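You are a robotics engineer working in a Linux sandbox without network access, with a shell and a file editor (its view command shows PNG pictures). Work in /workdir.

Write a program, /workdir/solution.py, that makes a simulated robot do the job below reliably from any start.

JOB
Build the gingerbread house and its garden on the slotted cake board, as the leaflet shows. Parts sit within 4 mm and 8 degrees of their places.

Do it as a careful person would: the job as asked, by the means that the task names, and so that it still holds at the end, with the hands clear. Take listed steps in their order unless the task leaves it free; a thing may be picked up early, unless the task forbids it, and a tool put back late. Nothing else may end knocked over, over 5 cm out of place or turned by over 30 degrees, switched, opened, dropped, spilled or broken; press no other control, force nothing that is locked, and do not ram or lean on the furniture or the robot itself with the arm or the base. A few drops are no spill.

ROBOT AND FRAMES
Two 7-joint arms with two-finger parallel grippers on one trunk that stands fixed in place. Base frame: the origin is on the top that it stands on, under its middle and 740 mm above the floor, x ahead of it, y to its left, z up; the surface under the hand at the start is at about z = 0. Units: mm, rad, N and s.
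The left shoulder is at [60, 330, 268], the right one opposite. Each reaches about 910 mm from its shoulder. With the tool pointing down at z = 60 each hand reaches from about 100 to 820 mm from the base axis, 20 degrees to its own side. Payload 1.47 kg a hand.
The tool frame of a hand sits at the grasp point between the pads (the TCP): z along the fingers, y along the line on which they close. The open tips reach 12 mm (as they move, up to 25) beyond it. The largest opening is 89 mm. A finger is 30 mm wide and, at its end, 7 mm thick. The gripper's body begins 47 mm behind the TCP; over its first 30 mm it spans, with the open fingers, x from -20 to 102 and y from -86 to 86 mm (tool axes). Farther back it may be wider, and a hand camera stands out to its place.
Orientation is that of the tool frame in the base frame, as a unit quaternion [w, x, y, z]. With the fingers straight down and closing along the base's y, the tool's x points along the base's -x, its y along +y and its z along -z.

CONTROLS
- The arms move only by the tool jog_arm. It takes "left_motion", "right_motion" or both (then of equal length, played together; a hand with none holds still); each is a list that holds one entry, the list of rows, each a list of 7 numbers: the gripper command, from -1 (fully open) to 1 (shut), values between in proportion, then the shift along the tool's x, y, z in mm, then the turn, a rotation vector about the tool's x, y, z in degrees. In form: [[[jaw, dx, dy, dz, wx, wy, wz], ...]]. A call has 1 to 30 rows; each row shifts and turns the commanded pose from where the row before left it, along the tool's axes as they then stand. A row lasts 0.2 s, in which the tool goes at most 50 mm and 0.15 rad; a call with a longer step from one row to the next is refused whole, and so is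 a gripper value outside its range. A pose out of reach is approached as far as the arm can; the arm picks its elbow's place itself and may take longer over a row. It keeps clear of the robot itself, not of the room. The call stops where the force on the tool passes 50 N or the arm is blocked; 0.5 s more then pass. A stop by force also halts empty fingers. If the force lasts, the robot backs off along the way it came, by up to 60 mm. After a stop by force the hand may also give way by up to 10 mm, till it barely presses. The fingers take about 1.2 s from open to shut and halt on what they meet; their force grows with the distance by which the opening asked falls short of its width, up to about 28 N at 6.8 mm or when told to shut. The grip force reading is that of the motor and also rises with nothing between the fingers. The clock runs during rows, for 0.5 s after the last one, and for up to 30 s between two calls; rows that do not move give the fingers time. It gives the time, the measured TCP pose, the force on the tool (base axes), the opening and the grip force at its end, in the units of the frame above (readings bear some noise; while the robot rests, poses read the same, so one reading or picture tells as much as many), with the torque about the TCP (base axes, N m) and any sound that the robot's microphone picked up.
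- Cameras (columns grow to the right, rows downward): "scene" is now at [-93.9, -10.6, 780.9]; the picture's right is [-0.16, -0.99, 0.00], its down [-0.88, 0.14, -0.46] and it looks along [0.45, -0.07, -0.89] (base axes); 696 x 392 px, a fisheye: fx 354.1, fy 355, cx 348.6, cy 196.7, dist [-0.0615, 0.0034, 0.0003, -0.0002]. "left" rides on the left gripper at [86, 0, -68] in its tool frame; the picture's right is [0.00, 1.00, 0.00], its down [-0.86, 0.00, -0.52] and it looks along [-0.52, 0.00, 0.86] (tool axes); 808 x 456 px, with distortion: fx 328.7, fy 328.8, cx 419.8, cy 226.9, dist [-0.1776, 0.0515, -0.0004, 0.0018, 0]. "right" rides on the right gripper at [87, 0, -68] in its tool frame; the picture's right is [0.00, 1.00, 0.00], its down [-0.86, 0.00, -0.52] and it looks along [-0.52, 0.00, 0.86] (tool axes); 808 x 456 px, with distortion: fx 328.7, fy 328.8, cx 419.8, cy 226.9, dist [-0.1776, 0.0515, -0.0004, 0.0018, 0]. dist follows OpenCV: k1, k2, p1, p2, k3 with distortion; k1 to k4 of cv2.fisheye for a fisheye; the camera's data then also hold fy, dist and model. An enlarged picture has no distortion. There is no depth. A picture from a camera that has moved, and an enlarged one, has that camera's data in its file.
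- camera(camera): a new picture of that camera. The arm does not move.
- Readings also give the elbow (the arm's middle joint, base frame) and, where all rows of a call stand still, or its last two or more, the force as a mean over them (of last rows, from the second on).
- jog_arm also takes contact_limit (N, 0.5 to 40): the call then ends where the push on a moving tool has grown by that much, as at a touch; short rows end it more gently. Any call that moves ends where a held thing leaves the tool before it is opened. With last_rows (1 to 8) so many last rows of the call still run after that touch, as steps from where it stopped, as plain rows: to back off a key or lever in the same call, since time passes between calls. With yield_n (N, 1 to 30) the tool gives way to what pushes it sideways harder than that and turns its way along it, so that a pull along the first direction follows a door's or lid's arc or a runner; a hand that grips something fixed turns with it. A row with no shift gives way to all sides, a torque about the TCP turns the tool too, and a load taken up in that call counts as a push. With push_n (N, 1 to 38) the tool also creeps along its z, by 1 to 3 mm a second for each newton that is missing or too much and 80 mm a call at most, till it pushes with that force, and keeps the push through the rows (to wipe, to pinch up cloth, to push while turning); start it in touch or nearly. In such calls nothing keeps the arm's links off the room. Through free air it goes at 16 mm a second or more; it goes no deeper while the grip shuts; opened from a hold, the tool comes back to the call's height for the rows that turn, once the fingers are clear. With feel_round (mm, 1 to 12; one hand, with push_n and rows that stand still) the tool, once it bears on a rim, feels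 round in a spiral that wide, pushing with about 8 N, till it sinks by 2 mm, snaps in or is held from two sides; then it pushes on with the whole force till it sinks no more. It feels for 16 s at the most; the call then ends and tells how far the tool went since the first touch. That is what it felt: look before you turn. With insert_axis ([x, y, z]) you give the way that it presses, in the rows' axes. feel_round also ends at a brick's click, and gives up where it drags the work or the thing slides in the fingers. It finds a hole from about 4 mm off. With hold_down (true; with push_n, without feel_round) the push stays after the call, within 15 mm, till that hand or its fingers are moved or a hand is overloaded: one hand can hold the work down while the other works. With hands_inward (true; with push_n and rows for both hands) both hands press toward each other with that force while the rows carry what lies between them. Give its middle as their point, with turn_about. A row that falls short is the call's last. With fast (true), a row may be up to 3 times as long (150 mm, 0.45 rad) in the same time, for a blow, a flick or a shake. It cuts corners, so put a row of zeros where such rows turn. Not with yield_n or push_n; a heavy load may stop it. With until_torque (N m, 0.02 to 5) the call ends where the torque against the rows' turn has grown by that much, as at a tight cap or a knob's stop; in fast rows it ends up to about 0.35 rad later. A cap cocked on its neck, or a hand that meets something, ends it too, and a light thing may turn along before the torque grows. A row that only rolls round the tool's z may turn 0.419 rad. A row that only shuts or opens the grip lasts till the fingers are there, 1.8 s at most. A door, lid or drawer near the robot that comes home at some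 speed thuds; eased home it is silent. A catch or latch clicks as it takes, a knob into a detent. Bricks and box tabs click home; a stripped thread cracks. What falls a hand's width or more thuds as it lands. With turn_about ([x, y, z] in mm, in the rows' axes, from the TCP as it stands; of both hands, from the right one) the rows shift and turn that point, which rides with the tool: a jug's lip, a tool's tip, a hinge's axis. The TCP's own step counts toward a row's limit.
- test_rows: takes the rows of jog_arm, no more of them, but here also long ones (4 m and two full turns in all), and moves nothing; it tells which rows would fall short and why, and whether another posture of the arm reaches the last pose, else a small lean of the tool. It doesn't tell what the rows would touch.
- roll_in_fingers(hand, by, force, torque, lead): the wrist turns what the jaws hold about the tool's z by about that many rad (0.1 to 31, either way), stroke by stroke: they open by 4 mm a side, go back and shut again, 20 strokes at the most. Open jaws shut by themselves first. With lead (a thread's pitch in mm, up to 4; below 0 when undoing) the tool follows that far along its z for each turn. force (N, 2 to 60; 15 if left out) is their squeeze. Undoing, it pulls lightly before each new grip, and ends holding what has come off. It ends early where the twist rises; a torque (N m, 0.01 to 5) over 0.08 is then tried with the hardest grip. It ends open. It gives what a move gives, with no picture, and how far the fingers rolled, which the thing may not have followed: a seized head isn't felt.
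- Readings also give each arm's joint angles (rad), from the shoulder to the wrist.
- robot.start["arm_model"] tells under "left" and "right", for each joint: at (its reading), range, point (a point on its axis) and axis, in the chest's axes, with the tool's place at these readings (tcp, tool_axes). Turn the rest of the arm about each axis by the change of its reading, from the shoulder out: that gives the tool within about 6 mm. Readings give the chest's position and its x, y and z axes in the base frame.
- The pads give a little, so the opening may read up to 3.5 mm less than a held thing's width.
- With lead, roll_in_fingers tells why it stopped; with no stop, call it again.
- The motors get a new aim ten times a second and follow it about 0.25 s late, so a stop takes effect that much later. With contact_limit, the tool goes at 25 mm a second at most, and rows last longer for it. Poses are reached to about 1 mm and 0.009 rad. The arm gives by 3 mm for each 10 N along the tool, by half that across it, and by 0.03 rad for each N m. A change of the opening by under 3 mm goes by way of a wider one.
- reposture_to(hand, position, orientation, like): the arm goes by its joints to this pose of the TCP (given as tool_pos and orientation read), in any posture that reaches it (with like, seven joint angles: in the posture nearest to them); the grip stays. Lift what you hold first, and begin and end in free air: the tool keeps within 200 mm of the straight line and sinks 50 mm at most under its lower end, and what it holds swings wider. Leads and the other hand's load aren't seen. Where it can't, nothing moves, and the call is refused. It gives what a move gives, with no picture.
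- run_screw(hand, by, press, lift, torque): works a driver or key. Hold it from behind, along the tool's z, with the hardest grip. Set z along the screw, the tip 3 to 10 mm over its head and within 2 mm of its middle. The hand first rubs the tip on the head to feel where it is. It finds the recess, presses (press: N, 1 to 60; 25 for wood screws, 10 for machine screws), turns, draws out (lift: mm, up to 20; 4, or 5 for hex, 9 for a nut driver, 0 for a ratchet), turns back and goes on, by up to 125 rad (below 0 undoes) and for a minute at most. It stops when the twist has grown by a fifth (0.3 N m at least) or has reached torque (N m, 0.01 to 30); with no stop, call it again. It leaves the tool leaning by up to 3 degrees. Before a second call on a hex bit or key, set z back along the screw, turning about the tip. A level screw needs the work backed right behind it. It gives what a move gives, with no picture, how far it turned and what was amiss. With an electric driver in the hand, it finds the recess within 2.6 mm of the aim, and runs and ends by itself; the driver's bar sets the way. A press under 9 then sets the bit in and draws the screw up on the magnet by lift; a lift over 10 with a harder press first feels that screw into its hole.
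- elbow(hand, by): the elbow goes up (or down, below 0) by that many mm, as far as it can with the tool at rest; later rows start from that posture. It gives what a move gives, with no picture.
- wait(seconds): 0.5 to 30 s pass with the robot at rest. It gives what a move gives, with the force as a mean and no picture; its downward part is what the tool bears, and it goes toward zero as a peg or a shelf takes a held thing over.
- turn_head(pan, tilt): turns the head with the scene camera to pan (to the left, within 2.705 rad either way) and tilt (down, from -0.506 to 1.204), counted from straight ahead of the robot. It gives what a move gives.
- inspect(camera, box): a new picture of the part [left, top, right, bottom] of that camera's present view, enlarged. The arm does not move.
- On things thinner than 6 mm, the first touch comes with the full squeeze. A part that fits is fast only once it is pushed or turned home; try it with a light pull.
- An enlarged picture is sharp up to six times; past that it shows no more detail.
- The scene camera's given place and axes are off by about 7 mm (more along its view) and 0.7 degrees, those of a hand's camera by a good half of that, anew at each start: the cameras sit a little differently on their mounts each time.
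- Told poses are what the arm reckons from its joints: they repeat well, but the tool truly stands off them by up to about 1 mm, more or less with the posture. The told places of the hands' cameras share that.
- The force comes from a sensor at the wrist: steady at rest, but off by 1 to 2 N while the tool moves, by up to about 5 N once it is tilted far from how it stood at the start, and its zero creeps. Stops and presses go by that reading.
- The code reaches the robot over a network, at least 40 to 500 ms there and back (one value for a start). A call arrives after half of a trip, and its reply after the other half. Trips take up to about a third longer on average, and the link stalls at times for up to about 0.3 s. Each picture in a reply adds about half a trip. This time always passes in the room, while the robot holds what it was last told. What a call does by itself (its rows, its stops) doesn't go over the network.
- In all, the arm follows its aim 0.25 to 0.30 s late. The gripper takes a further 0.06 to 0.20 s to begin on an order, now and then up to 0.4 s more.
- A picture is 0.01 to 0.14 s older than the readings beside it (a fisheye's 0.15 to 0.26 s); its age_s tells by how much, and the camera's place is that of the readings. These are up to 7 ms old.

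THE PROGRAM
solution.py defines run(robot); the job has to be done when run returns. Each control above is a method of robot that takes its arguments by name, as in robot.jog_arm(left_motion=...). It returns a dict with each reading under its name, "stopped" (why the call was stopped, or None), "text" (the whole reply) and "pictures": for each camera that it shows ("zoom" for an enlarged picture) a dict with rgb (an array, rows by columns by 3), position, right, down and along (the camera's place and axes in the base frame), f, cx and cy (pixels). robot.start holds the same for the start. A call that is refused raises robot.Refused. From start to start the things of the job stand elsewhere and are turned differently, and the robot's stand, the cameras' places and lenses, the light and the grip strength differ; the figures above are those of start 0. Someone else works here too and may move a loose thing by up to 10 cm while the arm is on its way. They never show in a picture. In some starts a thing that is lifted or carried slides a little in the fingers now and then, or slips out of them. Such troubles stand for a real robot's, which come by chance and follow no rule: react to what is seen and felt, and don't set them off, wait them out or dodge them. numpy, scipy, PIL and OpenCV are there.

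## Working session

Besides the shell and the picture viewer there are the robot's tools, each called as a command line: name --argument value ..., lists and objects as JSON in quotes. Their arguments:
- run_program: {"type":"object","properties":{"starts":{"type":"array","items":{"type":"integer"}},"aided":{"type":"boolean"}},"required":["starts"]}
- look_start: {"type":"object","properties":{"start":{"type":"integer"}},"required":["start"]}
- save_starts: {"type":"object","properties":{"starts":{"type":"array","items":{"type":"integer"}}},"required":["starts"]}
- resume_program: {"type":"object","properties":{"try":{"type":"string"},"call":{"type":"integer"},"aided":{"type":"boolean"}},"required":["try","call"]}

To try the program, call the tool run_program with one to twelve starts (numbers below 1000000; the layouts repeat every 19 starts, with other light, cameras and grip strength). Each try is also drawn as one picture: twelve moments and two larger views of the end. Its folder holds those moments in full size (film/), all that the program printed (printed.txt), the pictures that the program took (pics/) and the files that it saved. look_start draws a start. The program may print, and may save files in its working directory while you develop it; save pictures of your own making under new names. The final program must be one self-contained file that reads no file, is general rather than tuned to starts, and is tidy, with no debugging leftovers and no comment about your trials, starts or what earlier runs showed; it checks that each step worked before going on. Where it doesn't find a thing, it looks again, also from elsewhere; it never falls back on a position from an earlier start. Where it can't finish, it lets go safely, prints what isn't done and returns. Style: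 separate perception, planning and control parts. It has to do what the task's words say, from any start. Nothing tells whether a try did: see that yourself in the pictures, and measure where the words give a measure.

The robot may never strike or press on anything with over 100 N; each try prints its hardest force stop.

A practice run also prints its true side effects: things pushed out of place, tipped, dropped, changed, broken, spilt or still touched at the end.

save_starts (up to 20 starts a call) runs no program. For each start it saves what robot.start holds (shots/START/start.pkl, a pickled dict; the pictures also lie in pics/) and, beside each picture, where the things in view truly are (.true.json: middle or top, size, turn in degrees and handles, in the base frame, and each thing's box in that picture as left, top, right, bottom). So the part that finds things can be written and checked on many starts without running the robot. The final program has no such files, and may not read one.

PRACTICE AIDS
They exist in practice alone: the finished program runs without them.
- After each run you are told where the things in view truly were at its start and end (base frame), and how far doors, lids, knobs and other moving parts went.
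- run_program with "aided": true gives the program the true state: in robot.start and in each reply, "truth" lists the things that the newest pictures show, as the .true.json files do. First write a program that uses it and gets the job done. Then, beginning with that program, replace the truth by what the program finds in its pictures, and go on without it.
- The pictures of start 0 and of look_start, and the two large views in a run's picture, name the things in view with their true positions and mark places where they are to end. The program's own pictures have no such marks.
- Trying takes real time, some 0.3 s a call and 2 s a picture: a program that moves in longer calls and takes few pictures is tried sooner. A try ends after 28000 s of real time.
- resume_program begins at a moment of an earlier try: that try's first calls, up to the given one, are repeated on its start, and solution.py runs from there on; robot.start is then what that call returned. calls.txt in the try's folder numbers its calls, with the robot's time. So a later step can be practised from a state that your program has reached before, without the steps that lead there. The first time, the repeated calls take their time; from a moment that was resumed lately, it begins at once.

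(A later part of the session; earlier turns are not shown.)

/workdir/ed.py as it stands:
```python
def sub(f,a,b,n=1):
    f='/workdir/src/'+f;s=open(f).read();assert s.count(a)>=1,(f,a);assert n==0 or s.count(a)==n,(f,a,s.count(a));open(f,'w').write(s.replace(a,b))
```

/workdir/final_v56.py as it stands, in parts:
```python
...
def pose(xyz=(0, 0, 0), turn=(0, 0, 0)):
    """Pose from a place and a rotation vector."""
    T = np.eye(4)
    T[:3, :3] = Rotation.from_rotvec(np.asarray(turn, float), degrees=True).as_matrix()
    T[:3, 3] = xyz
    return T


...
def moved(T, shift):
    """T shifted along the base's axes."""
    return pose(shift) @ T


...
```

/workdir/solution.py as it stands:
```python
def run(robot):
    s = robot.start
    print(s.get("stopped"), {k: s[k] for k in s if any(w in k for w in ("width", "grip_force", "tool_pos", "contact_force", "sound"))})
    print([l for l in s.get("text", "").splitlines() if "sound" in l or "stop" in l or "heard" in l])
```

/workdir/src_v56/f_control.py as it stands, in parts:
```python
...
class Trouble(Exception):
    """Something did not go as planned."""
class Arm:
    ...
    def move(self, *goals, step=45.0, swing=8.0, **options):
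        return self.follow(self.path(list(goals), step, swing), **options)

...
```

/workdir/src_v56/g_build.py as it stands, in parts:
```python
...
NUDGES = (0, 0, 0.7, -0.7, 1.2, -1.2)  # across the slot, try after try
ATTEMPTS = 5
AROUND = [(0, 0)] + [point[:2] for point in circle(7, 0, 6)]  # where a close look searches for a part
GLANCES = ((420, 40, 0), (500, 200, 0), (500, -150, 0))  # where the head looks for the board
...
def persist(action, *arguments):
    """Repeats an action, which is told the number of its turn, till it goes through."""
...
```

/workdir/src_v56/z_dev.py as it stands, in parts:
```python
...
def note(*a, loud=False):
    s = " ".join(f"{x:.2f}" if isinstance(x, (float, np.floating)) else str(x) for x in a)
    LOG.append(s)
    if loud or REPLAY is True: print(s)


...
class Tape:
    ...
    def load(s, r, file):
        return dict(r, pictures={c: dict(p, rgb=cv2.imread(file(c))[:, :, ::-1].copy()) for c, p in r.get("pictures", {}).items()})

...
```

resume_program --try "runs/057_start320" --call 51

```text
start 320: the program ran to its end; ended at 66 s after 0 calls; force stops 0; side effects: house back is still touched; picture: runs/058_start320/film.png
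truly, at the start (base frame, mm): slotted cake board middle [514.0, 16.0, 12.0], turned 95.0 degrees; gingerbread door gable middle [431.0, -273.0, 56.0], turned 91.0 degrees; gingerbread window gable middle [386.0, -274.0, 56.0], turned 91.0 degrees; gingerbread side wall middle [477.0, -328.0, 34.0], turned 91.0 degrees; gingerbread roof panel middle [578.0, -327.0, 15.0], turned 91.0 degrees; gingerbread tree foot middle [435.0, 255.0, 35.0], turned 90.0 degrees; gingerbread tree top middle [390.0, 255.0, 43.0], turned 90.0 degrees; gingerbread fence middle [480.0, 251.0, 23.0], turned 90.0 degrees; gingerbread side wall middle [475.0, -216.0, 34.0], turned 91.0 degrees; gingerbread roof panel middle [576.0, -215.0, 15.0], turned 91.0 degrees; gingerbread tree foot middle [435.0, 355.0, 35.0], turned 90.0 degrees; gingerbread tree top middle [390.0, 355.0, 43.0], turned 90.0 degrees; gingerbread fence middle [480.0, 359.0, 23.0], turned 90.0 degrees; gingerbread door middle [525.0, 255.0, 28.0], turned 90.0 degrees; gingerbread heart middle [525.0, 355.0, 27.0], turned 90.0 degrees; peppermint stick middle [573.0, 305.0, 17.0], turned 1.0 degrees
truly, at the end (base frame, mm): slotted cake board middle [514.0, 16.0, 12.0], turned 95.0 degrees; gingerbread door gable middle [431.0, -273.0, 56.0], turned 91.0 degrees; gingerbread window gable middle [388.0, -274.0, 68.0], turned 91.0 degrees; gingerbread side wall middle [477.0, -328.0, 34.0], turned 91.0 degrees; gingerbread roof panel middle [578.0, -327.0, 15.0], turned 91.0 degrees; gingerbread tree foot middle [435.0, 255.0, 35.0], turned 90.0 degrees; gingerbread tree top middle [390.0, 255.0, 43.0], turned 90.0 degrees; gingerbread fence middle [480.0, 251.0, 23.0], turned 90.0 degrees; gingerbread side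 wall middle [475.0, -216.0, 34.0], turned 91.0 degrees; gingerbread roof panel middle [576.0, -215.0, 15.0], turned 91.0 degrees; gingerbread tree foot middle [435.0, 355.0, 35.0], turned 90.0 degrees; gingerbread tree top middle [390.0, 355.0, 43.0], turned 90.0 degrees; gingerbread fence middle [480.0, 359.0, 23.0], turned 90.0 degrees; gingerbread door middle [525.0, 255.0, 28.0], turned 90.0 degrees; gingerbread heart middle [525.0, 355.0, 27.0], turned 90.0 degrees; peppermint stick middle [573.0, 305.0, 17.0], turned 1.0 degrees
None {'left_tool_pos': [417.6, 205.4, 301.4], 'left_contact_force': [0.1, 0.1, 0.1], 'left_width': 88.7, 'left_grip_force': 0.0, 'right_tool_pos': [387.7, -273.9, 108.0], 'right_contact_force': [0.2, -0.1, -0.3], 'right_width': 6.8, 'right_grip_force': 1.6}
[]
```

resume_program --try "runs/057_start320" --call 407

```text
start 320: the program ran to its end; ended at 502 s after 0 calls; force stops 0; side effects: house stick is still touched; picture: runs/059_start320/film.png
truly, at the start (base frame, mm): slotted cake board middle [514.0, 16.0, 12.0], turned 95.0 degrees; gingerbread door gable middle [431.0, -273.0, 56.0], turned 91.0 degrees; gingerbread window gable middle [386.0, -274.0, 56.0], turned 91.0 degrees; gingerbread side wall middle [477.0, -328.0, 34.0], turned 91.0 degrees; gingerbread roof panel middle [578.0, -327.0, 15.0], turned 91.0 degrees; gingerbread tree foot middle [435.0, 255.0, 35.0], turned 90.0 degrees; gingerbread tree top middle [390.0, 255.0, 43.0], turned 90.0 degrees; gingerbread fence middle [480.0, 251.0, 23.0], turned 90.0 degrees; gingerbread side wall middle [475.0, -216.0, 34.0], turned 91.0 degrees; gingerbread roof panel middle [576.0, -215.0, 15.0], turned 91.0 degrees; gingerbread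 tree foot middle [435.0, 355.0, 35.0], turned 90.0 degrees; gingerbread tree top middle [390.0, 355.0, 43.0], turned 90.0 degrees; gingerbread fence middle [480.0, 359.0, 23.0], turned 90.0 degrees; gingerbread door middle [525.0, 255.0, 28.0], turned 90.0 degrees; gingerbread heart middle [525.0, 355.0, 27.0], turned 90.0 degrees; peppermint stick middle [573.0, 305.0, 17.0], turned 1.0 degrees
truly, at the end (base frame, mm): slotted cake board middle [514.0, 16.0, 12.0], turned 95.0 degrees; gingerbread door gable middle [511.0, 17.0, 64.0], turned 95.0 degrees; gingerbread window gable middle [418.0, 9.0, 64.0], turned 95.0 degrees; gingerbread side wall middle [460.0, 64.0, 42.0], turned -175.0 degrees; gingerbread roof panel middle [578.0, -327.0, 15.0], turned 91.0 degrees; gingerbread tree foot middle [435.0, 255.0, 35.0], turned 90.0 degrees; gingerbread tree top middle [390.0, 255.0, 43.0], turned 90.0 degrees; gingerbread fence middle [480.0, 251.0, 23.0], turned 90.0 degrees; gingerbread side wall middle [468.0, -39.0, 42.0], turned 5.0 degrees; gingerbread roof panel middle [568.0, -195.0, 15.0], turned 91.0 degrees; gingerbread tree foot middle [435.0, 355.0, 35.0], turned 90.0 degrees; gingerbread tree top middle [390.0, 355.0, 43.0], turned 90.0 degrees; gingerbread fence middle [480.0, 359.0, 23.0], turned 90.0 degrees; gingerbread door middle [538.0, 44.0, 36.0], turned -150.0 degrees; gingerbread heart middle [563.0, -50.0, 35.0], turned -86.0 degrees; peppermint stick middle [464.0, 13.0, 126.0], turned 78.0 degrees
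None {'left_tool_pos': [462.9, 13.2, 148.0], 'left_contact_force': [0.3, -0.3, 0.1], 'left_width': 12.1, 'left_grip_force': 0.5, 'right_tool_pos': [509.0, -306.9, 295.7], 'right_contact_force': [-0.6, -0.1, -0.7], 'right_width': 88.7, 'right_grip_force': 0.0}
[]
```

resume_program --try "runs/057_start321" --call 176

```text
start 321: the program ran to its end; ended at 286 s after 0 calls; force stops 0; side effects: house wall is still touched; picture: runs/060_start321/film.png
truly, at the start (base frame, mm): slotted cake board middle [455.0, -77.0, 12.0], turned 92.0 degrees; gingerbread door gable middle [379.0, -358.0, 56.0], turned 90.0 degrees; gingerbread window gable middle [334.0, -358.0, 56.0], turned 90.0 degrees; gingerbread side wall middle [424.0, -414.0, 34.0], turned 90.0 degrees; gingerbread roof panel middle [525.0, -414.0, 15.0], turned 90.0 degrees; gingerbread tree foot middle [385.0, 155.0, 35.0], turned 90.0 degrees; gingerbread tree top middle [340.0, 155.0, 43.0], turned 90.0 degrees; gingerbread fence middle [430.0, 151.0, 23.0], turned 90.0 degrees; gingerbread side wall middle [424.0, -302.0, 34.0], turned 90.0 degrees; gingerbread roof panel middle [525.0, -302.0, 15.0], turned 90.0 degrees; gingerbread tree foot middle [385.0, 255.0, 35.0], turned 90.0 degrees; gingerbread tree top middle [340.0, 255.0, 43.0], turned 90.0 degrees; gingerbread fence middle [430.0, 259.0, 23.0], turned 90.0 degrees; gingerbread door middle [475.0, 155.0, 28.0], turned 90.0 degrees; gingerbread heart middle [475.0, 255.0, 27.0], turned 90.0 degrees; peppermint stick middle [523.0, 205.0, 17.0], turned 1.0 degrees
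truly, at the end (base frame, mm): slotted cake board middle [455.0, -77.0, 12.0], turned 92.0 degrees; gingerbread door gable middle [452.0, -78.0, 64.0], turned -88.0 degrees; gingerbread window gable middle [359.0, -81.0, 64.0], turned -88.0 degrees; gingerbread side wall middle [403.0, -27.0, 42.0], turned -178.0 degrees; gingerbread roof panel middle [525.0, -414.0, 15.0], turned 90.0 degrees; gingerbread tree foot middle [385.0, 155.0, 35.0], turned 90.0 degrees; gingerbread tree top middle [340.0, 155.0, 43.0], turned 90.0 degrees; gingerbread fence middle [430.0, 151.0, 23.0], turned 90.0 degrees; gingerbread side wall middle [408.0, -131.0, 42.0], turned 2.0 degrees; gingerbread roof panel middle [525.0, -302.0, 15.0], turned 90.0 degrees; gingerbread tree foot middle [385.0, 255.0, 35.0], turned 90.0 degrees; gingerbread tree top middle [340.0, 255.0, 43.0], turned 90.0 degrees; gingerbread fence middle [430.0, 259.0, 23.0], turned 90.0 degrees; gingerbread door middle [475.0, 155.0, 28.0], turned 90.0 degrees; gingerbread heart middle [475.0, 255.0, 27.0], turned 90.0 degrees; peppermint stick middle [523.0, 205.0, 17.0], turned 1.0 degrees
None {'left_tool_pos': [403.1, 168.2, 301.2], 'left_contact_force': [0.0, 0.3, 0.0], 'left_width': 88.7, 'left_grip_force': 0.1, 'right_tool_pos': [403.5, -27.7, 68.2], 'right_contact_force': [0.4, 0.3, 0.2], 'right_width': 6.8, 'right_grip_force': 1.0}
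[]
```

resume_program --try "runs/056_start318" --call 460

```text
start 318: the program ran to its end; ended at 731 s after 0 calls; force stops 0; side effects: house crown is still touched; picture: runs/061_start318/film.png
truly, at the start (base frame, mm): slotted cake board middle [568.0, -52.0, 12.0], turned 90.0 degrees; gingerbread door gable middle [485.0, -335.0, 56.0], turned 90.0 degrees; gingerbread window gable middle [440.0, -335.0, 56.0], turned 90.0 degrees; gingerbread side wall middle [530.0, -391.0, 34.0], turned 90.0 degrees; gingerbread roof panel middle [631.0, -391.0, 15.0], turned 90.0 degrees; gingerbread tree foot middle [485.0, 205.0, 35.0], turned 90.0 degrees; gingerbread tree top middle [440.0, 205.0, 43.0], turned 90.0 degrees; gingerbread fence middle [530.0, 201.0, 23.0], turned 90.0 degrees; gingerbread side wall middle [530.0, -279.0, 34.0], turned 90.0 degrees; gingerbread roof panel middle [631.0, -279.0, 15.0], turned 90.0 degrees; gingerbread tree foot middle [485.0, 305.0, 35.0], turned 90.0 degrees; gingerbread tree top middle [440.0, 305.0, 43.0], turned 90.0 degrees; gingerbread fence middle [530.0, 309.0, 23.0], turned 90.0 degrees; gingerbread door middle [575.0, 205.0, 28.0], turned 90.0 degrees; gingerbread heart middle [575.0, 305.0, 27.0], turned 90.0 degrees; peppermint stick middle [623.0, 255.0, 17.0], turned 1.0 degrees
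truly, at the end (base frame, mm): slotted cake board middle [568.0, -52.0, 12.0], turned 90.0 degrees; gingerbread door gable middle [565.0, -52.0, 64.0], turned -90.0 degrees; gingerbread window gable middle [472.0, -52.0, 64.0], turned -90.0 degrees; gingerbread side wall middle [519.0, 0.0, 42.0], turned -180.0 degrees; gingerbread roof panel middle [519.0, -92.0, 101.0], turned 90.0 degrees; gingerbread tree foot middle [554.0, -160.0, 43.0], turned 90.0 degrees; gingerbread tree top middle [553.0, -159.0, 63.0], turned -180.0 degrees; gingerbread fence middle [531.0, 201.0, 23.0], turned 90.0 degrees; gingerbread side wall middle [519.0, -103.0, 42.0], turned 0.0 degrees; gingerbread roof panel middle [518.0, -12.0, 101.0], turned 90.0 degrees; gingerbread tree foot middle [589.0, 56.0, 43.0], turned -90.0 degrees; gingerbread tree top middle [441.0, 305.0, 43.0], turned 90.0 degrees; gingerbread fence middle [531.0, 309.0, 23.0], turned 90.0 degrees; gingerbread door middle [595.0, -27.0, 36.0], turned -155.0 degrees; gingerbread heart middle [612.0, -122.0, 35.0], turned 90.0 degrees; peppermint stick middle [519.0, -52.0, 126.0], turned 91.0 degrees
None {'left_tool_pos': [544.6, -159.4, 102.5], 'left_contact_force': [0.8, 0.4, -0.2], 'left_width': 6.8, 'left_grip_force': 1.7, 'right_tool_pos': [555.4, -355.1, 301.3], 'right_contact_force': [-1.2, -0.7, 0.4], 'right_width': 88.3, 'right_grip_force': 0.1}
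[]
```

```bash
cd /workdir && cp final_v56.py solution.py && cmp solution.py runs/057_start323/solution.py && echo restored
```

```text
restored
```

```bash
cd /workdir && ls runs | sed 's/_start.*//' | uniq -c | tr '\n' ' '; echo; cat build.py | head -40; grep -n "squeeze\|grip_force" dev.py src/*.py | head -20; f=$(ls -d runs/04[0-5]*/ | tail -1); echo $f; sed -n '20,50p' $f/printed.txt | cut -c1-220
```

```text
      1 002       1 003       1 004       1 005       1 006       1 007       1 008       3 009       4 010       2 011       3 012       4 013       2 014       4 015       1 016       1 017       1 018       8 019       1 020       1 021       4 022       8 023       1 024       2 025      10 026       1 027       1 028       1 029       1 030       1 031       1 032      10 033       1 034       1 035       1 036       1 037       1 038       1 039       1 040      10 041       1 042      10 043       3 044       1 045       5 046       5 047       1 048       1 049       1 050       1 051       1 052       1 053       1 054       1 055       5 056       5 057       1 058       1 059       1 060       1 061 
import glob,sys
final='final' in sys.argv
out=''
for f in sorted(glob.glob('/workdir/src/*.py')):
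    if final and 'z_dev' in f: continue
    out+=''.join(l for l in open(f) if not(final and l.rstrip().endswith('# DEV')))
for a in sys.argv[1:]:
    if '=' in a: out+=a+'\n'
open('/workdir/solution.py','w').write(out)
compile(out,'solution','exec')
src/f_control.py:46:    def squeeze(self):
src/f_control.py:47:        return self.readings[self.side + "_grip_force"]
src/f_control.py:51:        return self.load is not None and self.squeeze > 0.8
src/f_control.py:125:        """Closes a little farther each time till the fingers bear: a hard squeeze dents sweets and breaks cookies."""
src/f_control.py:128:            at_once = self.squeeze
src/f_control.py:130:            note("grip", self.asked, self.opening, self.squeeze, at_once, self.force)  # DEV
src/f_control.py:131:            if min(at_once, self.squeeze) > 1.5:
src/g_build.py:149:        note("fits", fits, "drift", twist_of(inverse(arm.tool) @ views[0].pose @ on_camera), "w", arm.opening, arm.squeeze)  # DEV
runs/045_start245/
```

```bash
cd /workdir && cat src/z_dev.py | head -60; grep -n "DEV" src/*.py | cut -c1-200; f=$(ls -d runs/043*/ | tail -1); sed -n '8,30p' $f/printed.txt | cut -c1-200
```

```text
# ---- development only ----
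import pickle, time as _time, traceback, os, glob, json
np.set_printoptions(precision=2, suppress=True, linewidth=250)
LOG = []
TAPE = None
REPLAY = None


def note(*a, loud=False):
    s = " ".join(f"{x:.2f}" if isinstance(x, (float, np.floating)) else str(x) for x in a)
    LOG.append(s)
    if loud or REPLAY is True: print(s)


def STEPS_DONE(b): return sum(p.step is not None for p in b.scene.parts)


def slim(v):
    return dict(number=v.number, camera=v.camera, pose=v.pose.copy(), call=v.call)


SNAPS = []


def checkpoint(b, tag, views):
    sc = b.scene
    SNAPS.append(dict(tag=tag, line=len(LOG), calls=len(TAPE.tape), board=sc.board.pose.copy(), leaflet=sc.leaflet.pose.copy(), trays={k: t.pose.copy() for k, t in sc.trays.items()},
                      parts=[(p.name, p.pose.copy()) for p in sc.parts], views=[slim(v) for v in views], casts=dict(b.eyes.casts)))


def report(b, tag, part, before, views):
    t = ""
    same = [x for x in TAPE.truth.values() for x in x if x["name"].endswith(part.name)]
    if same:
        x = min(same, key=lambda x: np.linalg.norm(np.array(x["centre"]) - part.middle))
        t = f"truth-est {np.round(np.array(x['centre']) - part.middle, 1)} yaw {wrap(x['yaw'] - yaw_of(part.pose), 90):.1f} tilt {x['tilt']}"
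    note(f"{tag}#{len(SNAPS)}", twist_of(inverse(before) @ part.pose), "agree", [(round(float(agreement([e])), 2), e.expected) for e in b.scene.last], t)
    checkpoint(b, tag + " " + part.name, views)


class Tape:
    def __init__(s, robot, old=None, upto=0):
        s.robot, s.tape, s.shots, s.truth, s.old, s.upto = robot, [], 0, {}, old, upto
        if old:
            s.oldtape = pickle.load(open(old + "/tape.pkl", "rb"))["tape"]
            s.files = [f for f in sorted(glob.glob(old + "/pics/*.png"), key=lambda f: int(os.path.basename(f).split("_")[0])) if "/000_" not in f]
            s.start = s.load(s.oldtape[0][2], lambda c: old + f"/pics/000_{c}.png")
            s.Refused = getattr(robot, "Refused", ValueError)
        else:
            s.start, s.Refused = robot.start, robot.Refused
        s.keep("start", {}, s.start)

    def load(s, r, file):
        return dict(r, pictures={c: dict(p, rgb=cv2.imread(file(c))[:, :, ::-1].copy()) for c, p in r.get("pictures", {}).items()})

    def keep(s, name, kw, r):
        s.tape.append((name, kw, dict({k: v for k, v in r.items() if k != "pictures"}, pictures={c: {k: v for k, v in p.items() if k != "rgb"} for c, p in r.get("pictures", {}).items()})))
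        if r.get("pictures") and r.get("truth") is not None:
src/d_find.py:81:    note("gumdrop", kind, grid[best][:2], score[best], seen[best])  # DEV
src/d_find.py:101:        note("candidate", places[i], yaws[k], scores[k, i])  # DEV
src/d_find.py:191:        else:  # DEV
src/d_find.py:192:            note("BOARD SLID", twist_of(inverse(known) @ self.board.pose))  # DEV
src/d_find.py:216:        note("settle", group[0].pose[:2, 3], yaw_of(group[0].pose), agreement(edges), "from", known[:2, 3])  # DEV
src/d_find.py:228:        note("leaflet", found is not None and (found[:2, 3], yaw_of(found)))  # DEV
src/d_find.py:253:        close = close_views(part.middle, 200)  # DEV
src/d_find.py:254:        close_views = lambda *a: close  # DEV
src/d_find.py:257:        note("sized", kind, part.middle, axis, [view.number for view in close])  # DEV
src/d_find.py:269:        note("  standing", best - margin, [(round(float(agreement([e])), 2), e.expected) for e in self.last])  # DEV
src/d_find.py:275:            note("  other", quality, part.pose[:3, 2], part.middle - part.at(upright).middle)  # DEV
src/d_find.py:306:        self.last = edges  # DEV
src/d_find.py:314:            note("  guess", quality, part.middle, yaw_of(part.pose))  # DEV
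src/d_find.py:317:                last = self.last  # DEV
src/d_find.py:321:        if best: self.last = last  # DEV
src/d_find.py:343:        view.number, view.call = self.robot.shots, len(self.robot.tape) - 1  # DEV
src/d_find.py:397:        note("board", scene.board.pose[:2, 3], yaw_of(scene.board.pose), np.array([agreement([e]) for e in edges]))  # DEV
src/d_find.py:398:        note("mounts", *[twist_of(m) for m in self.mounts.values()], *self.casts.values())  # DEV
src/e_plan.py:276:    note("righting", place[:3, 3], np.array(costs))  # DEV
src/f_control.py:81:        self.miss = self.tool[:3, 3] - self.aim[:3, 3]  # DEV
src/f_control.py:103:        before = self.joints, self.tool, self.readings["time"]  # DEV
src/f_control.py:108:        note("straighten", self.side, before[0], self.joints, apart(before[1], self.tool), self.readings["time"] - before[2], self.readings["stopped"])  # DEV
src/f_control.py:119:            note("aside", aside)  # DEV
src/f_control.py:130:            note("grip", self.asked, self.opening, self.squeeze, at_once, self.force)  # DEV
src/g_build.py:31:        note("travel", arm.side, goal[:3, 3], lean_and_yaw(goal, arm.side)[1], "miss", arm.miss, apart(arm.tool, goal)[1],  # DEV
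src/g_build.py:32:             "stretch", stretch(goal, arm.side), "elbow", arm.readings[arm.side + "_elbow"], arm.joints[:3], stopped)  # DEV
src/g_build.py:102:        checkpoint(self, "survey", [*overviews.values(), head] + views)  # DEV
src/g_build.py:119:            checkpoint(self, "stock " + step.kind, views)  # DEV
src/g_build.py:123:            before = part.pose  # DEV
src/g_build.py:126:            report(self, "stock", part, before, views)  # DEV
src/g_build.py:135:        report(self, "pre", part, before, views)  # DEV
src/g_build.py:149:        note("fits", fits, "drift", twist_of(inverse(arm.tool) @ views[0].pose @ on_camera), "w", arm.opening, arm.squeeze)  # DEV
src/g_build.py:160:        report(self, "held", part, held, views)  # DEV
src/g_build.py:175:        report(self, "placed", part, seat, views)  # DEV
src/g_build.py:189:            note("plan", plan.side, "grip", twist_of(plan.grip @ POINTING_DOWN), "open", plan.opening, "cost", plan.cost)  # DEV
src/g_build.py:206:        note("down", stopped and "STOPPED", arm.tool[:3, 3] - goal[:3, 3], arm.force)  # DEV
src/g_build.py:238:            note("lower", stopped and "STOPPED", arm.tool[:3, 3] - way[-1][:3, 3], arm.force, "w", arm.opening)  # DEV
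src/g_build.py:241:                note("push", stopped and "STOPPED", arm.tool[:3, 3] - way[-1][:3, 3], arm.force, "w", arm.opening)  # DEV
src/g_build.py:279:            checkpoint(self, "trouble%d" % STEPS_DONE(self), [self.eyes.look(c) for c in ("left", "right", "scene")])  # DEV
src/g_build.py:308:        try:  # DEV
src/g_build.py:309:            return action(*arguments, turn)  # DEV
src/g_build.py:310:        except Trouble as trouble:  # DEV
src/g_build.py:311:            note("RETRY", trouble, loud=True)  # DEV
src/g_build.py:312:            continue  # DEV
src/g_build.py:324:            note("=====", to_do[0].kind, builder.arms["left"].readings["time"])  # DEV
```

```bash
cd /workdir && cat > t43.py <<'E'
import glob,pickle,numpy as np,collections
# grip readings while a light grip is in force (asked width small) vs. after let go
held=[];empty=[];runs=0;low=[];pairs=[]
for f in sorted(glob.glob('runs/0[234]*/tape.pkl')):
    try: tape=pickle.load(open(f,'rb'))['tape']
    except Exception as e: continue
    if len(tape)<400: continue
    runs+=1
    for side in('left','right'):
        asked=89;load=False;prev=None
        for k,(name,kw,r) in enumerate(tape):
            if side+'_grip_force' not in r: continue
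            g=r[side+'_grip_force'];w=r[side+'_width']
            if name=='jog_arm' and side+'_motion' in kw:
                rows=kw[side+'_motion'][0]; a=(1-rows[-1][0])/2*89
                if a>asked+1: load=False
                asked=a
                if r.get('stopped') and 'left the tool' in r['stopped']: load=False; empty.append((g,'gone'))
                elif load:
                    held.append(g)
                    if g<=0.9: low.append((f[5:17],k,side,g,w,round(asked,1),[tape[j][2].get(side+'_grip_force') for j in range(k-3,min(k+4,len(tape)))],[tape[j][0][0] for j in range(k-3,min(k+4,len(tape)))]))
                elif asked>14 and np.abs(np.array(rows)[:,1:]).max()>0: empty.append((g,'open'))
            elif name=='wait' and asked<18:
                p=tape[k-1][2].get(side+'_grip_force')
                if p is not None and tape[k-1][0]=='jog_arm' and side+'_motion' in tape[k-1][1]:
                    pairs.append((p,g))
                    if min(p,g)>1.5: load=True
held=np.array(held);print(runs,len(held),np.percentile(held,[0.1,0.5,1,5,25,50,75,95,99.9]),(held<=0.8).sum())
e=np.array([g for g,t in empty if t=='open']);print('open',len(e),np.percentile(e,[50,95,99,99.9,100]),'gone',[g for g,t in empty if t=='gone'])
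for l in low[:28]: print(l)
print(len(low))
E
python3 t43.py
```

```text
59 3602 [ 0.4606  1.1     1.2     1.6     2.1     2.6     3.6     6.7    22.6399] 7
open 9682 [ 0.1     0.9     5.3     8.2595 14.6   ] gone [1.8, 2.1, 0.1, 1.9, 0.0, 1.1, 2.1]
('026_start108', 414, 'left', 0.0, 30.5, 15.5, [None, None, None, 0.0, None, None, None], ['c', 'i', 'i', 'j', 'c', 'c', 'c'])
('033_start216', 541, 'left', 0.0, 14.8, 15.5, [0.0, 1.8, 1.9, 0.0, None, None, None], ['j', 'j', 'w', 'j', 'c', 'c', 'c'])
('033_start216', 658, 'left', 0.1, 14.8, 15.5, [0.0, 2.0, 1.7, 0.1, None, None, None], ['j', 'j', 'w', 'j', 'c', 'c', 'c'])
('041_start236', 419, 'left', 0.9, 6.6, 6.6, [None, None, None, 0.9, 1.2, None, None], ['c', 'i', 'i', 'j', 'j', 'c', 'i'])
('041_start250', 238, 'right', 0.0, 19.8, 17.2, [0.1, 4.1, 4.8, 0.0, None, None, None], ['j', 'j', 'w', 'j', 'c', 'c', 'c'])
('043_start240', 514, 'left', 0.7, 16.8, 16.6, [None, 1.8, 1.8, 0.7, None, None, None], ['c', 'j', 'w', 'j', 'c', 'c', 'c'])
('043_start241', 97, 'right', 0.9, 6.8, 6.5, [0.0, 2.1, 2.2, 0.9, 1.6, None, None], ['j', 'j', 'w', 'j', 'j', 'c', 'i'])
('043_start245', 466, 'left', 0.8, 6.9, 6.8, [None, None, 1.1, 0.8, None, None, None], ['i', 'i', 'j', 'j', 'c', 'c', 'c'])
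('043_start246', 94, 'right', 0.8, 6.8, 6.8, [None, None, None, 0.8, None, None, None], ['c', 'i', 'i', 'j', 'c', 'c', 'c'])
9
```

```bash
cd /workdir && cat > t44.py <<'E'
import glob,pickle,numpy as np,re
for f in sorted(glob.glob('runs/0[012345]*/tape.pkl')):
    try: tape=pickle.load(open(f,'rb'))['tape']
    except Exception as e: continue
    for k,(name,kw,r) in enumerate(tape):
        if name=='jog_arm' and r.get('stopped') and 'left the tool' in r['stopped']:
            side='left' if 'left_motion' in kw else 'right'
            rows=np.array(kw[side+'_motion'][0])
            prev=[t for t in tape[:k] if side+'_width' in t[2]][-1][2]
            print(f[5:17],k,side,'asked %.1f'%((1-rows[-1][0])/2*89),'w',prev[side+'_width'],r[side+'_width'],'g',prev[side+'_grip_force'],r[side+'_grip_force'],'z',prev[side+'_tool_pos'][2],r[side+'_tool_pos'][2],len(rows),kw.get('contact_limit'),[x for x in r if 'sound' in x and r[x]])
E
python3 t44.py; grep -h RETRY runs/0[234]*/printed.txt | sort | uniq -c | sort -rn | head -20
```

```text
015_start0/t 368 left asked 16.3 w 16.8 16.4 g 9.2 0.4 z 30.5 34.4 3 None []
015_start12/ 373 left asked 16.3 w 16.6 16.3 g 10.8 0.3 z 35.9 40.7 3 None []
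015_start8/t 293 left asked 6.1 w 19.6 6.8 g 27.8 4.1 z 54.7 145.2 16 None []
017_start0/t 43 left asked 15.5 w 29.7 16.4 g 0.1 1.3 z 36.9 36.9 1 None []
017_start0/t 51 left asked 15.0 w 15.7 16.1 g 11.7 2.1 z 37.2 37.0 1 None []
019_start1/t 28 right asked 5.8 w 6.0 6.5 g 21.8 0.4 z 96.5 109.3 3 None []
026_start108 407 left asked 15.5 w 35.5 16.8 g 0.1 1.8 z 34.5 34.6 1 None []
026_start108 430 left asked 15.5 w 36.0 16.3 g 0.0 2.1 z 41.4 42.7 1 None []
026_start203 184 right asked 17.2 w 19.5 17.5 g 3.6 0.1 z 51.7 199.5 15 None []
026_start203 206 right asked 17.2 w 19.2 17.2 g 4.8 0.1 z 66.7 194.6 14 None []
026_start205 371 left asked 6.4 w 6.3 5.7 g 2.5 0.1 z 47.9 50.7 4 None []
033_start210 223 left asked 10.2 w 29.7 11.3 g 0.0 1.9 z 38.7 38.8 1 None []
033_start219 180 right asked 17.2 w 19.2 17.7 g 6.8 0.0 z 49.3 185.4 10 None []
033_start222 458 left asked 15.5 w 35.5 15.9 g 0.1 1.1 z 32.1 31.0 1 None []
040_start231 548 left asked 16.4 w 16.8 16.8 g 2.4 2.1 z 30.4 30.4 4 None []
050_start313 310 right asked 17.2 w 19.1 16.9 g 5.8 0.1 z 47.7 130.7 12 None []
     28 RETRY it is not where it was
      7 RETRY the fingers closed on nothing
      7 RETRY it did not come along
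      6 RETRY the fingers met something
      4 RETRY the left arm did not get through (None)
      4 RETRY it slipped out
      4 RETRY end of the experiment
      3 RETRY it does not sit in its place
      2 RETRY the right arm did not get through (stopped in row 10 (right hand): the held thing left the tool; the commanded pose is now the measured one)
      2 RETRY the left arm did not get through (stopped in row 11 (left hand): the arm was blocked (upper arm on something outside); the commanded pose is now the measured one)
      1 RETRY the right arm did not get through (stopped in row 11 (right hand): the held thing left the tool; the commanded pose is now the measured one)
      1 RETRY the left arm did not get through (stopped in row 21 (left hand): the arm was blocked (upper arm on something outside); the commanded pose is now the measured one)
      1 RETRY the left arm did not get through (stopped in row 10 (left hand): the arm was blocked (upper arm on something outside); the commanded pose is now the measured one)
      1 RETRY it was not seen in the hand
      1 RETRY it does not go into its seat
```

```bash
cd /workdir && grep -n "holds\|did not come along" src/*.py | cut -c1-170; sed -n '303,340p' src/g_build.py; sed -n '60,140p' src/z_dev.py | grep -n "def run" -A28
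```

```text
src/b_kit.py:70:# What each tray holds: kind, x, y and the length of the rails that it stands between.
src/f_control.py:50:    def holds(self):
src/g_build.py:161:        if quality < SEEN or not arm.holds:
src/g_build.py:215:        if arm.move(moved(arm.aim, 12 * part.pose[:3, 2]), step=4) or not arm.holds:
src/g_build.py:216:            raise Trouble("it did not come along")
src/g_build.py:239:            if arm.holds and 3 < (arm.tool @ on_tool - seat)[2, 3] < step.entry - 1:
src/g_build.py:242:            if not arm.holds:  # the check tells whether it has dropped home
src/g_build.py:257:            if arm.holds:
src/g_build.py:280:            if arm.holds:


def persist(action, *arguments):
    """Repeats an action, which is told the number of its turn, till it goes through."""
    for turn in range(ATTEMPTS - 1):
        try:  # DEV
            return action(*arguments, turn)  # DEV
        except Trouble as trouble:  # DEV
            note("RETRY", trouble, loud=True)  # DEV
            continue  # DEV
        with contextlib.suppress(Trouble):
            return action(*arguments, turn)
    return action(*arguments, ATTEMPTS - 1)


def run(robot):
    builder = Builder(robot)
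    to_do = list(STEPS)
    try:
        persist(builder.survey)
        while to_do:
            note("=====", to_do[0].kind, builder.arms["left"].readings["time"])  # DEV
            persist(builder.build, to_do[0])
            to_do.pop(0)
        print("The house and its garden are built.")
    except Trouble as trouble:
        print(f"Stopped at the {to_do[0].kind}: {trouble}. Not done: {', '.join(step.kind for step in to_do)}.")
    builder.stand_clear()
25:def run(robot, old=None, upto=0):
26-    global TAPE
27-    TAPE = Tape(robot, old or RESUME[0], upto or RESUME[1])
28-    t = _time.process_time()
29-    try:
30-        _run(TAPE)
31-    except Exception:
32-        note(traceback.format_exc()[-900:], loud=True)
33-    finally:
34-        note("cpu", _time.process_time() - t, "calls", len(TAPE.tape), "shots", TAPE.shots)
35-        if robot is not None:
36-            open("log.txt", "w").write("\n".join(LOG) + "\n")
37-            pickle.dump(dict(tape=TAPE.tape, snaps=SNAPS), open("tape.pkl", "wb"))
38-
39-
40-RESUME = (None, 0)
```

```bash
cd /workdir && diff -rq src src_v56; python3 - <<'E'
from ed import sub
sub('f_control.py','''        return self.load is not None and self.squeeze > 0.8
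''','''        return self.load is not None and self.squeeze > 0.35
''')
sub('g_build.py','''        if arm.move(moved(arm.aim, 12 * part.pose[:3, 2]), step=4) or not arm.holds:
            raise Trouble("it did not come along")
''','''        if arm.move(moved(arm.aim, 12 * part.pose[:3, 2]), step=4) or arm.squeeze < SAFE_SQUEEZE:
            raise Trouble("the fingers have no safe hold of it")
        if FORCED and id(part) not in FORCED:  # DEV
            FORCED.add(id(part))  # DEV
            raise Trouble("forced " + part.name)  # DEV
''')
sub('g_build.py','''ATTEMPTS = 5
''','''SAFE_SQUEEZE = 0.85  # with less, a part is put back and gripped anew before it is carried
ATTEMPTS = 5
FORCED = set()  # DEV
''')
sub('g_build.py','''def persist(action, *arguments):
    """Repeats an action, which is told the number of its turn, till it goes through."""
    for turn in range(ATTEMPTS - 1):
        try:  # DEV
            return action(*arguments, turn)  # DEV
        except Trouble as trouble:  # DEV
            note("RETRY", trouble, loud=True)  # DEV
            continue  # DEV
        with contextlib.suppress(Trouble):
            return action(*arguments, turn)
''','''def persist(name, action, *arguments):
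    """Repeats an action, which is told the number of its turn, till it goes through."""
    for turn in range(ATTEMPTS - 1):
        try:
            return action(*arguments, turn)
        except Trouble as trouble:
            note("RETRY", trouble)  # DEV
            print(f"Another go at the {name}: {trouble}.")
''')
sub('g_build.py','persist(builder.survey)','persist("survey", builder.survey)')
sub('g_build.py','persist(builder.build, to_do[0])','persist(to_do[0].kind, builder.build, to_do[0])')
E
python3 build.py final && cp solution.py final_v62.py && diff final_v56.py final_v62.py; python3 build.py 'FORCED={0}' && tail -2 solution.py
```

```text
1314c1314
<         return self.load is not None and self.squeeze > 0.8
---
>         return self.load is not None and self.squeeze > 0.35
1401a1402
> SAFE_SQUEEZE = 0.85  # with less, a part is put back and gripped anew before it is carried
1595,1596c1596,1597
<         if arm.move(moved(arm.aim, 12 * part.pose[:3, 2]), step=4) or not arm.holds:
<             raise Trouble("it did not come along")
---
>         if arm.move(moved(arm.aim, 12 * part.pose[:3, 2]), step=4) or arm.squeeze < SAFE_SQUEEZE:
>             raise Trouble("the fingers have no safe hold of it")
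1682c1683
< def persist(action, *arguments):
---
> def persist(name, action, *arguments):
1685c1686
<         with contextlib.suppress(Trouble):
---
>         try:
1686a1688,1689
>         except Trouble as trouble:
>             print(f"Another go at the {name}: {trouble}.")
1694c1697
<         persist(builder.survey)
---
>         persist("survey", builder.survey)
1696c1699
<             persist(builder.build, to_do[0])
---
>             persist(to_do[0].kind, builder.build, to_do[0])
RESUME = (None, 0)
FORCED={0}
```

run_program --starts '[247]'

```text
start 247: the program ran to its end; ended at 1594 s after 1219 calls; force stops 0; side effects: none; picture: runs/062_start247/film.png
truly, at the start (base frame, mm): slotted cake board middle [496.0, 48.0, 12.0], turned 93.0 degrees; gingerbread door gable middle [435.0, -235.0, 56.0], turned 90.0 degrees; gingerbread window gable middle [390.0, -235.0, 56.0], turned 90.0 degrees; gingerbread side wall middle [480.0, -291.0, 34.0], turned 90.0 degrees; gingerbread roof panel middle [581.0, -291.0, 15.0], turned 90.0 degrees; gingerbread tree foot middle [435.0, 305.0, 35.0], turned 90.0 degrees; gingerbread tree top middle [390.0, 305.0, 43.0], turned 90.0 degrees; gingerbread fence middle [480.0, 301.0, 23.0], turned 90.0 degrees; gingerbread side wall middle [480.0, -179.0, 34.0], turned 90.0 degrees; gingerbread roof panel middle [581.0, -179.0, 15.0], turned 90.0 degrees; gingerbread tree foot middle [435.0, 405.0, 35.0], turned 90.0 degrees; gingerbread tree top middle [390.0, 405.0, 43.0], turned 90.0 degrees; gingerbread fence middle [480.0, 409.0, 23.0], turned 90.0 degrees; gingerbread door middle [525.0, 305.0, 28.0], turned 90.0 degrees; gingerbread heart middle [525.0, 405.0, 27.0], turned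 90.0 degrees; peppermint stick middle [573.0, 355.0, 17.0], turned 0.0 degrees
truly, at the end (base frame, mm): slotted cake board middle [496.0, 48.0, 12.0], turned 93.0 degrees; gingerbread door gable middle [493.0, 48.0, 64.0], turned 93.0 degrees; gingerbread window gable middle [400.0, 43.0, 64.0], turned 93.0 degrees; gingerbread roof panel middle [449.0, 6.0, 101.0], turned 93.0 degrees; gingerbread tree foot middle [488.0, -61.0, 43.0], turned 93.0 degrees; gingerbread tree top middle [488.0, -61.0, 63.0], turned -176.0 degrees; gingerbread fence middle [598.0, -40.0, 31.0], turned 93.0 degrees; gingerbread side wall middle [450.0, -6.0, 42.0], turned 3.0 degrees; gingerbread roof panel middle [445.0, 85.0, 101.0], turned 93.0 degrees; gingerbread tree foot middle [510.0, 157.0, 43.0], turned -87.0 degrees; gingerbread tree top middle [511.0, 157.0, 63.0], turned 3.0 degrees; gingerbread fence middle [587.0, 148.0, 31.0], turned -86.0 degrees; gingerbread door middle [521.0, 75.0, 36.0], turned 28.0 degrees; gingerbread heart middle [543.0, -19.0, 35.0], turned -87.0 degrees; peppermint stick middle [446.0, 46.0, 126.0], turned -86.0 degrees; red gumdrop middle [684.0, 507.0, 10.0], turned 139.0 degrees
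Another go at the window gable: forced window gable.
Another go at the door gable: forced door gable.
Another go at the side wall: forced side wall.
Another go at the side wall: forced side wall.
Another go at the heart: forced heart.
Another go at the door: forced door.
Another go at the roof panel: forced roof panel.
Another go at the roof panel: forced roof panel.
Another go at the peppermint stick: forced peppermint stick.
Another go at the tree foot: forced tree foot.
Another go at the tree foot: forced tree foot.
Another go at the tree top: forced tree top.
Another go at the tree top: forced tree top.
Another go at the fence: forced fence.
Another go at the fence: forced fence.
Another go at the red gumdrop: forced red gumdrop.
Another go at the red gumdrop: forced red gumdrop.
Another go at the red gumdrop: forced red gumdrop.
Another go at the red gumdrop: forced red gumdrop.
Stopped at the red gumdrop: forced red gumdrop. Not done: red gumdrop, green gumdrop, yellow gumdrop, purple gumdrop.
```

```bash
cd /workdir && python3 build.py final && cmp solution.py final_v62.py && rm -rf src_v62 && cp -r src src_v62 && grep -c "FORCED\|DEV\|note(" solution.py; awk 'length>121' solution.py | wc -l; grep -n contextlib solution.py; uptime
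```

```text
0
0
7:import contextlib
1365:        with contextlib.suppress(self.robot.Refused):
1679:            with contextlib.suppress(Trouble):
 13:54:08 up 19:53,  0 users,  load average: 0.00, 0.03, 0.00
```

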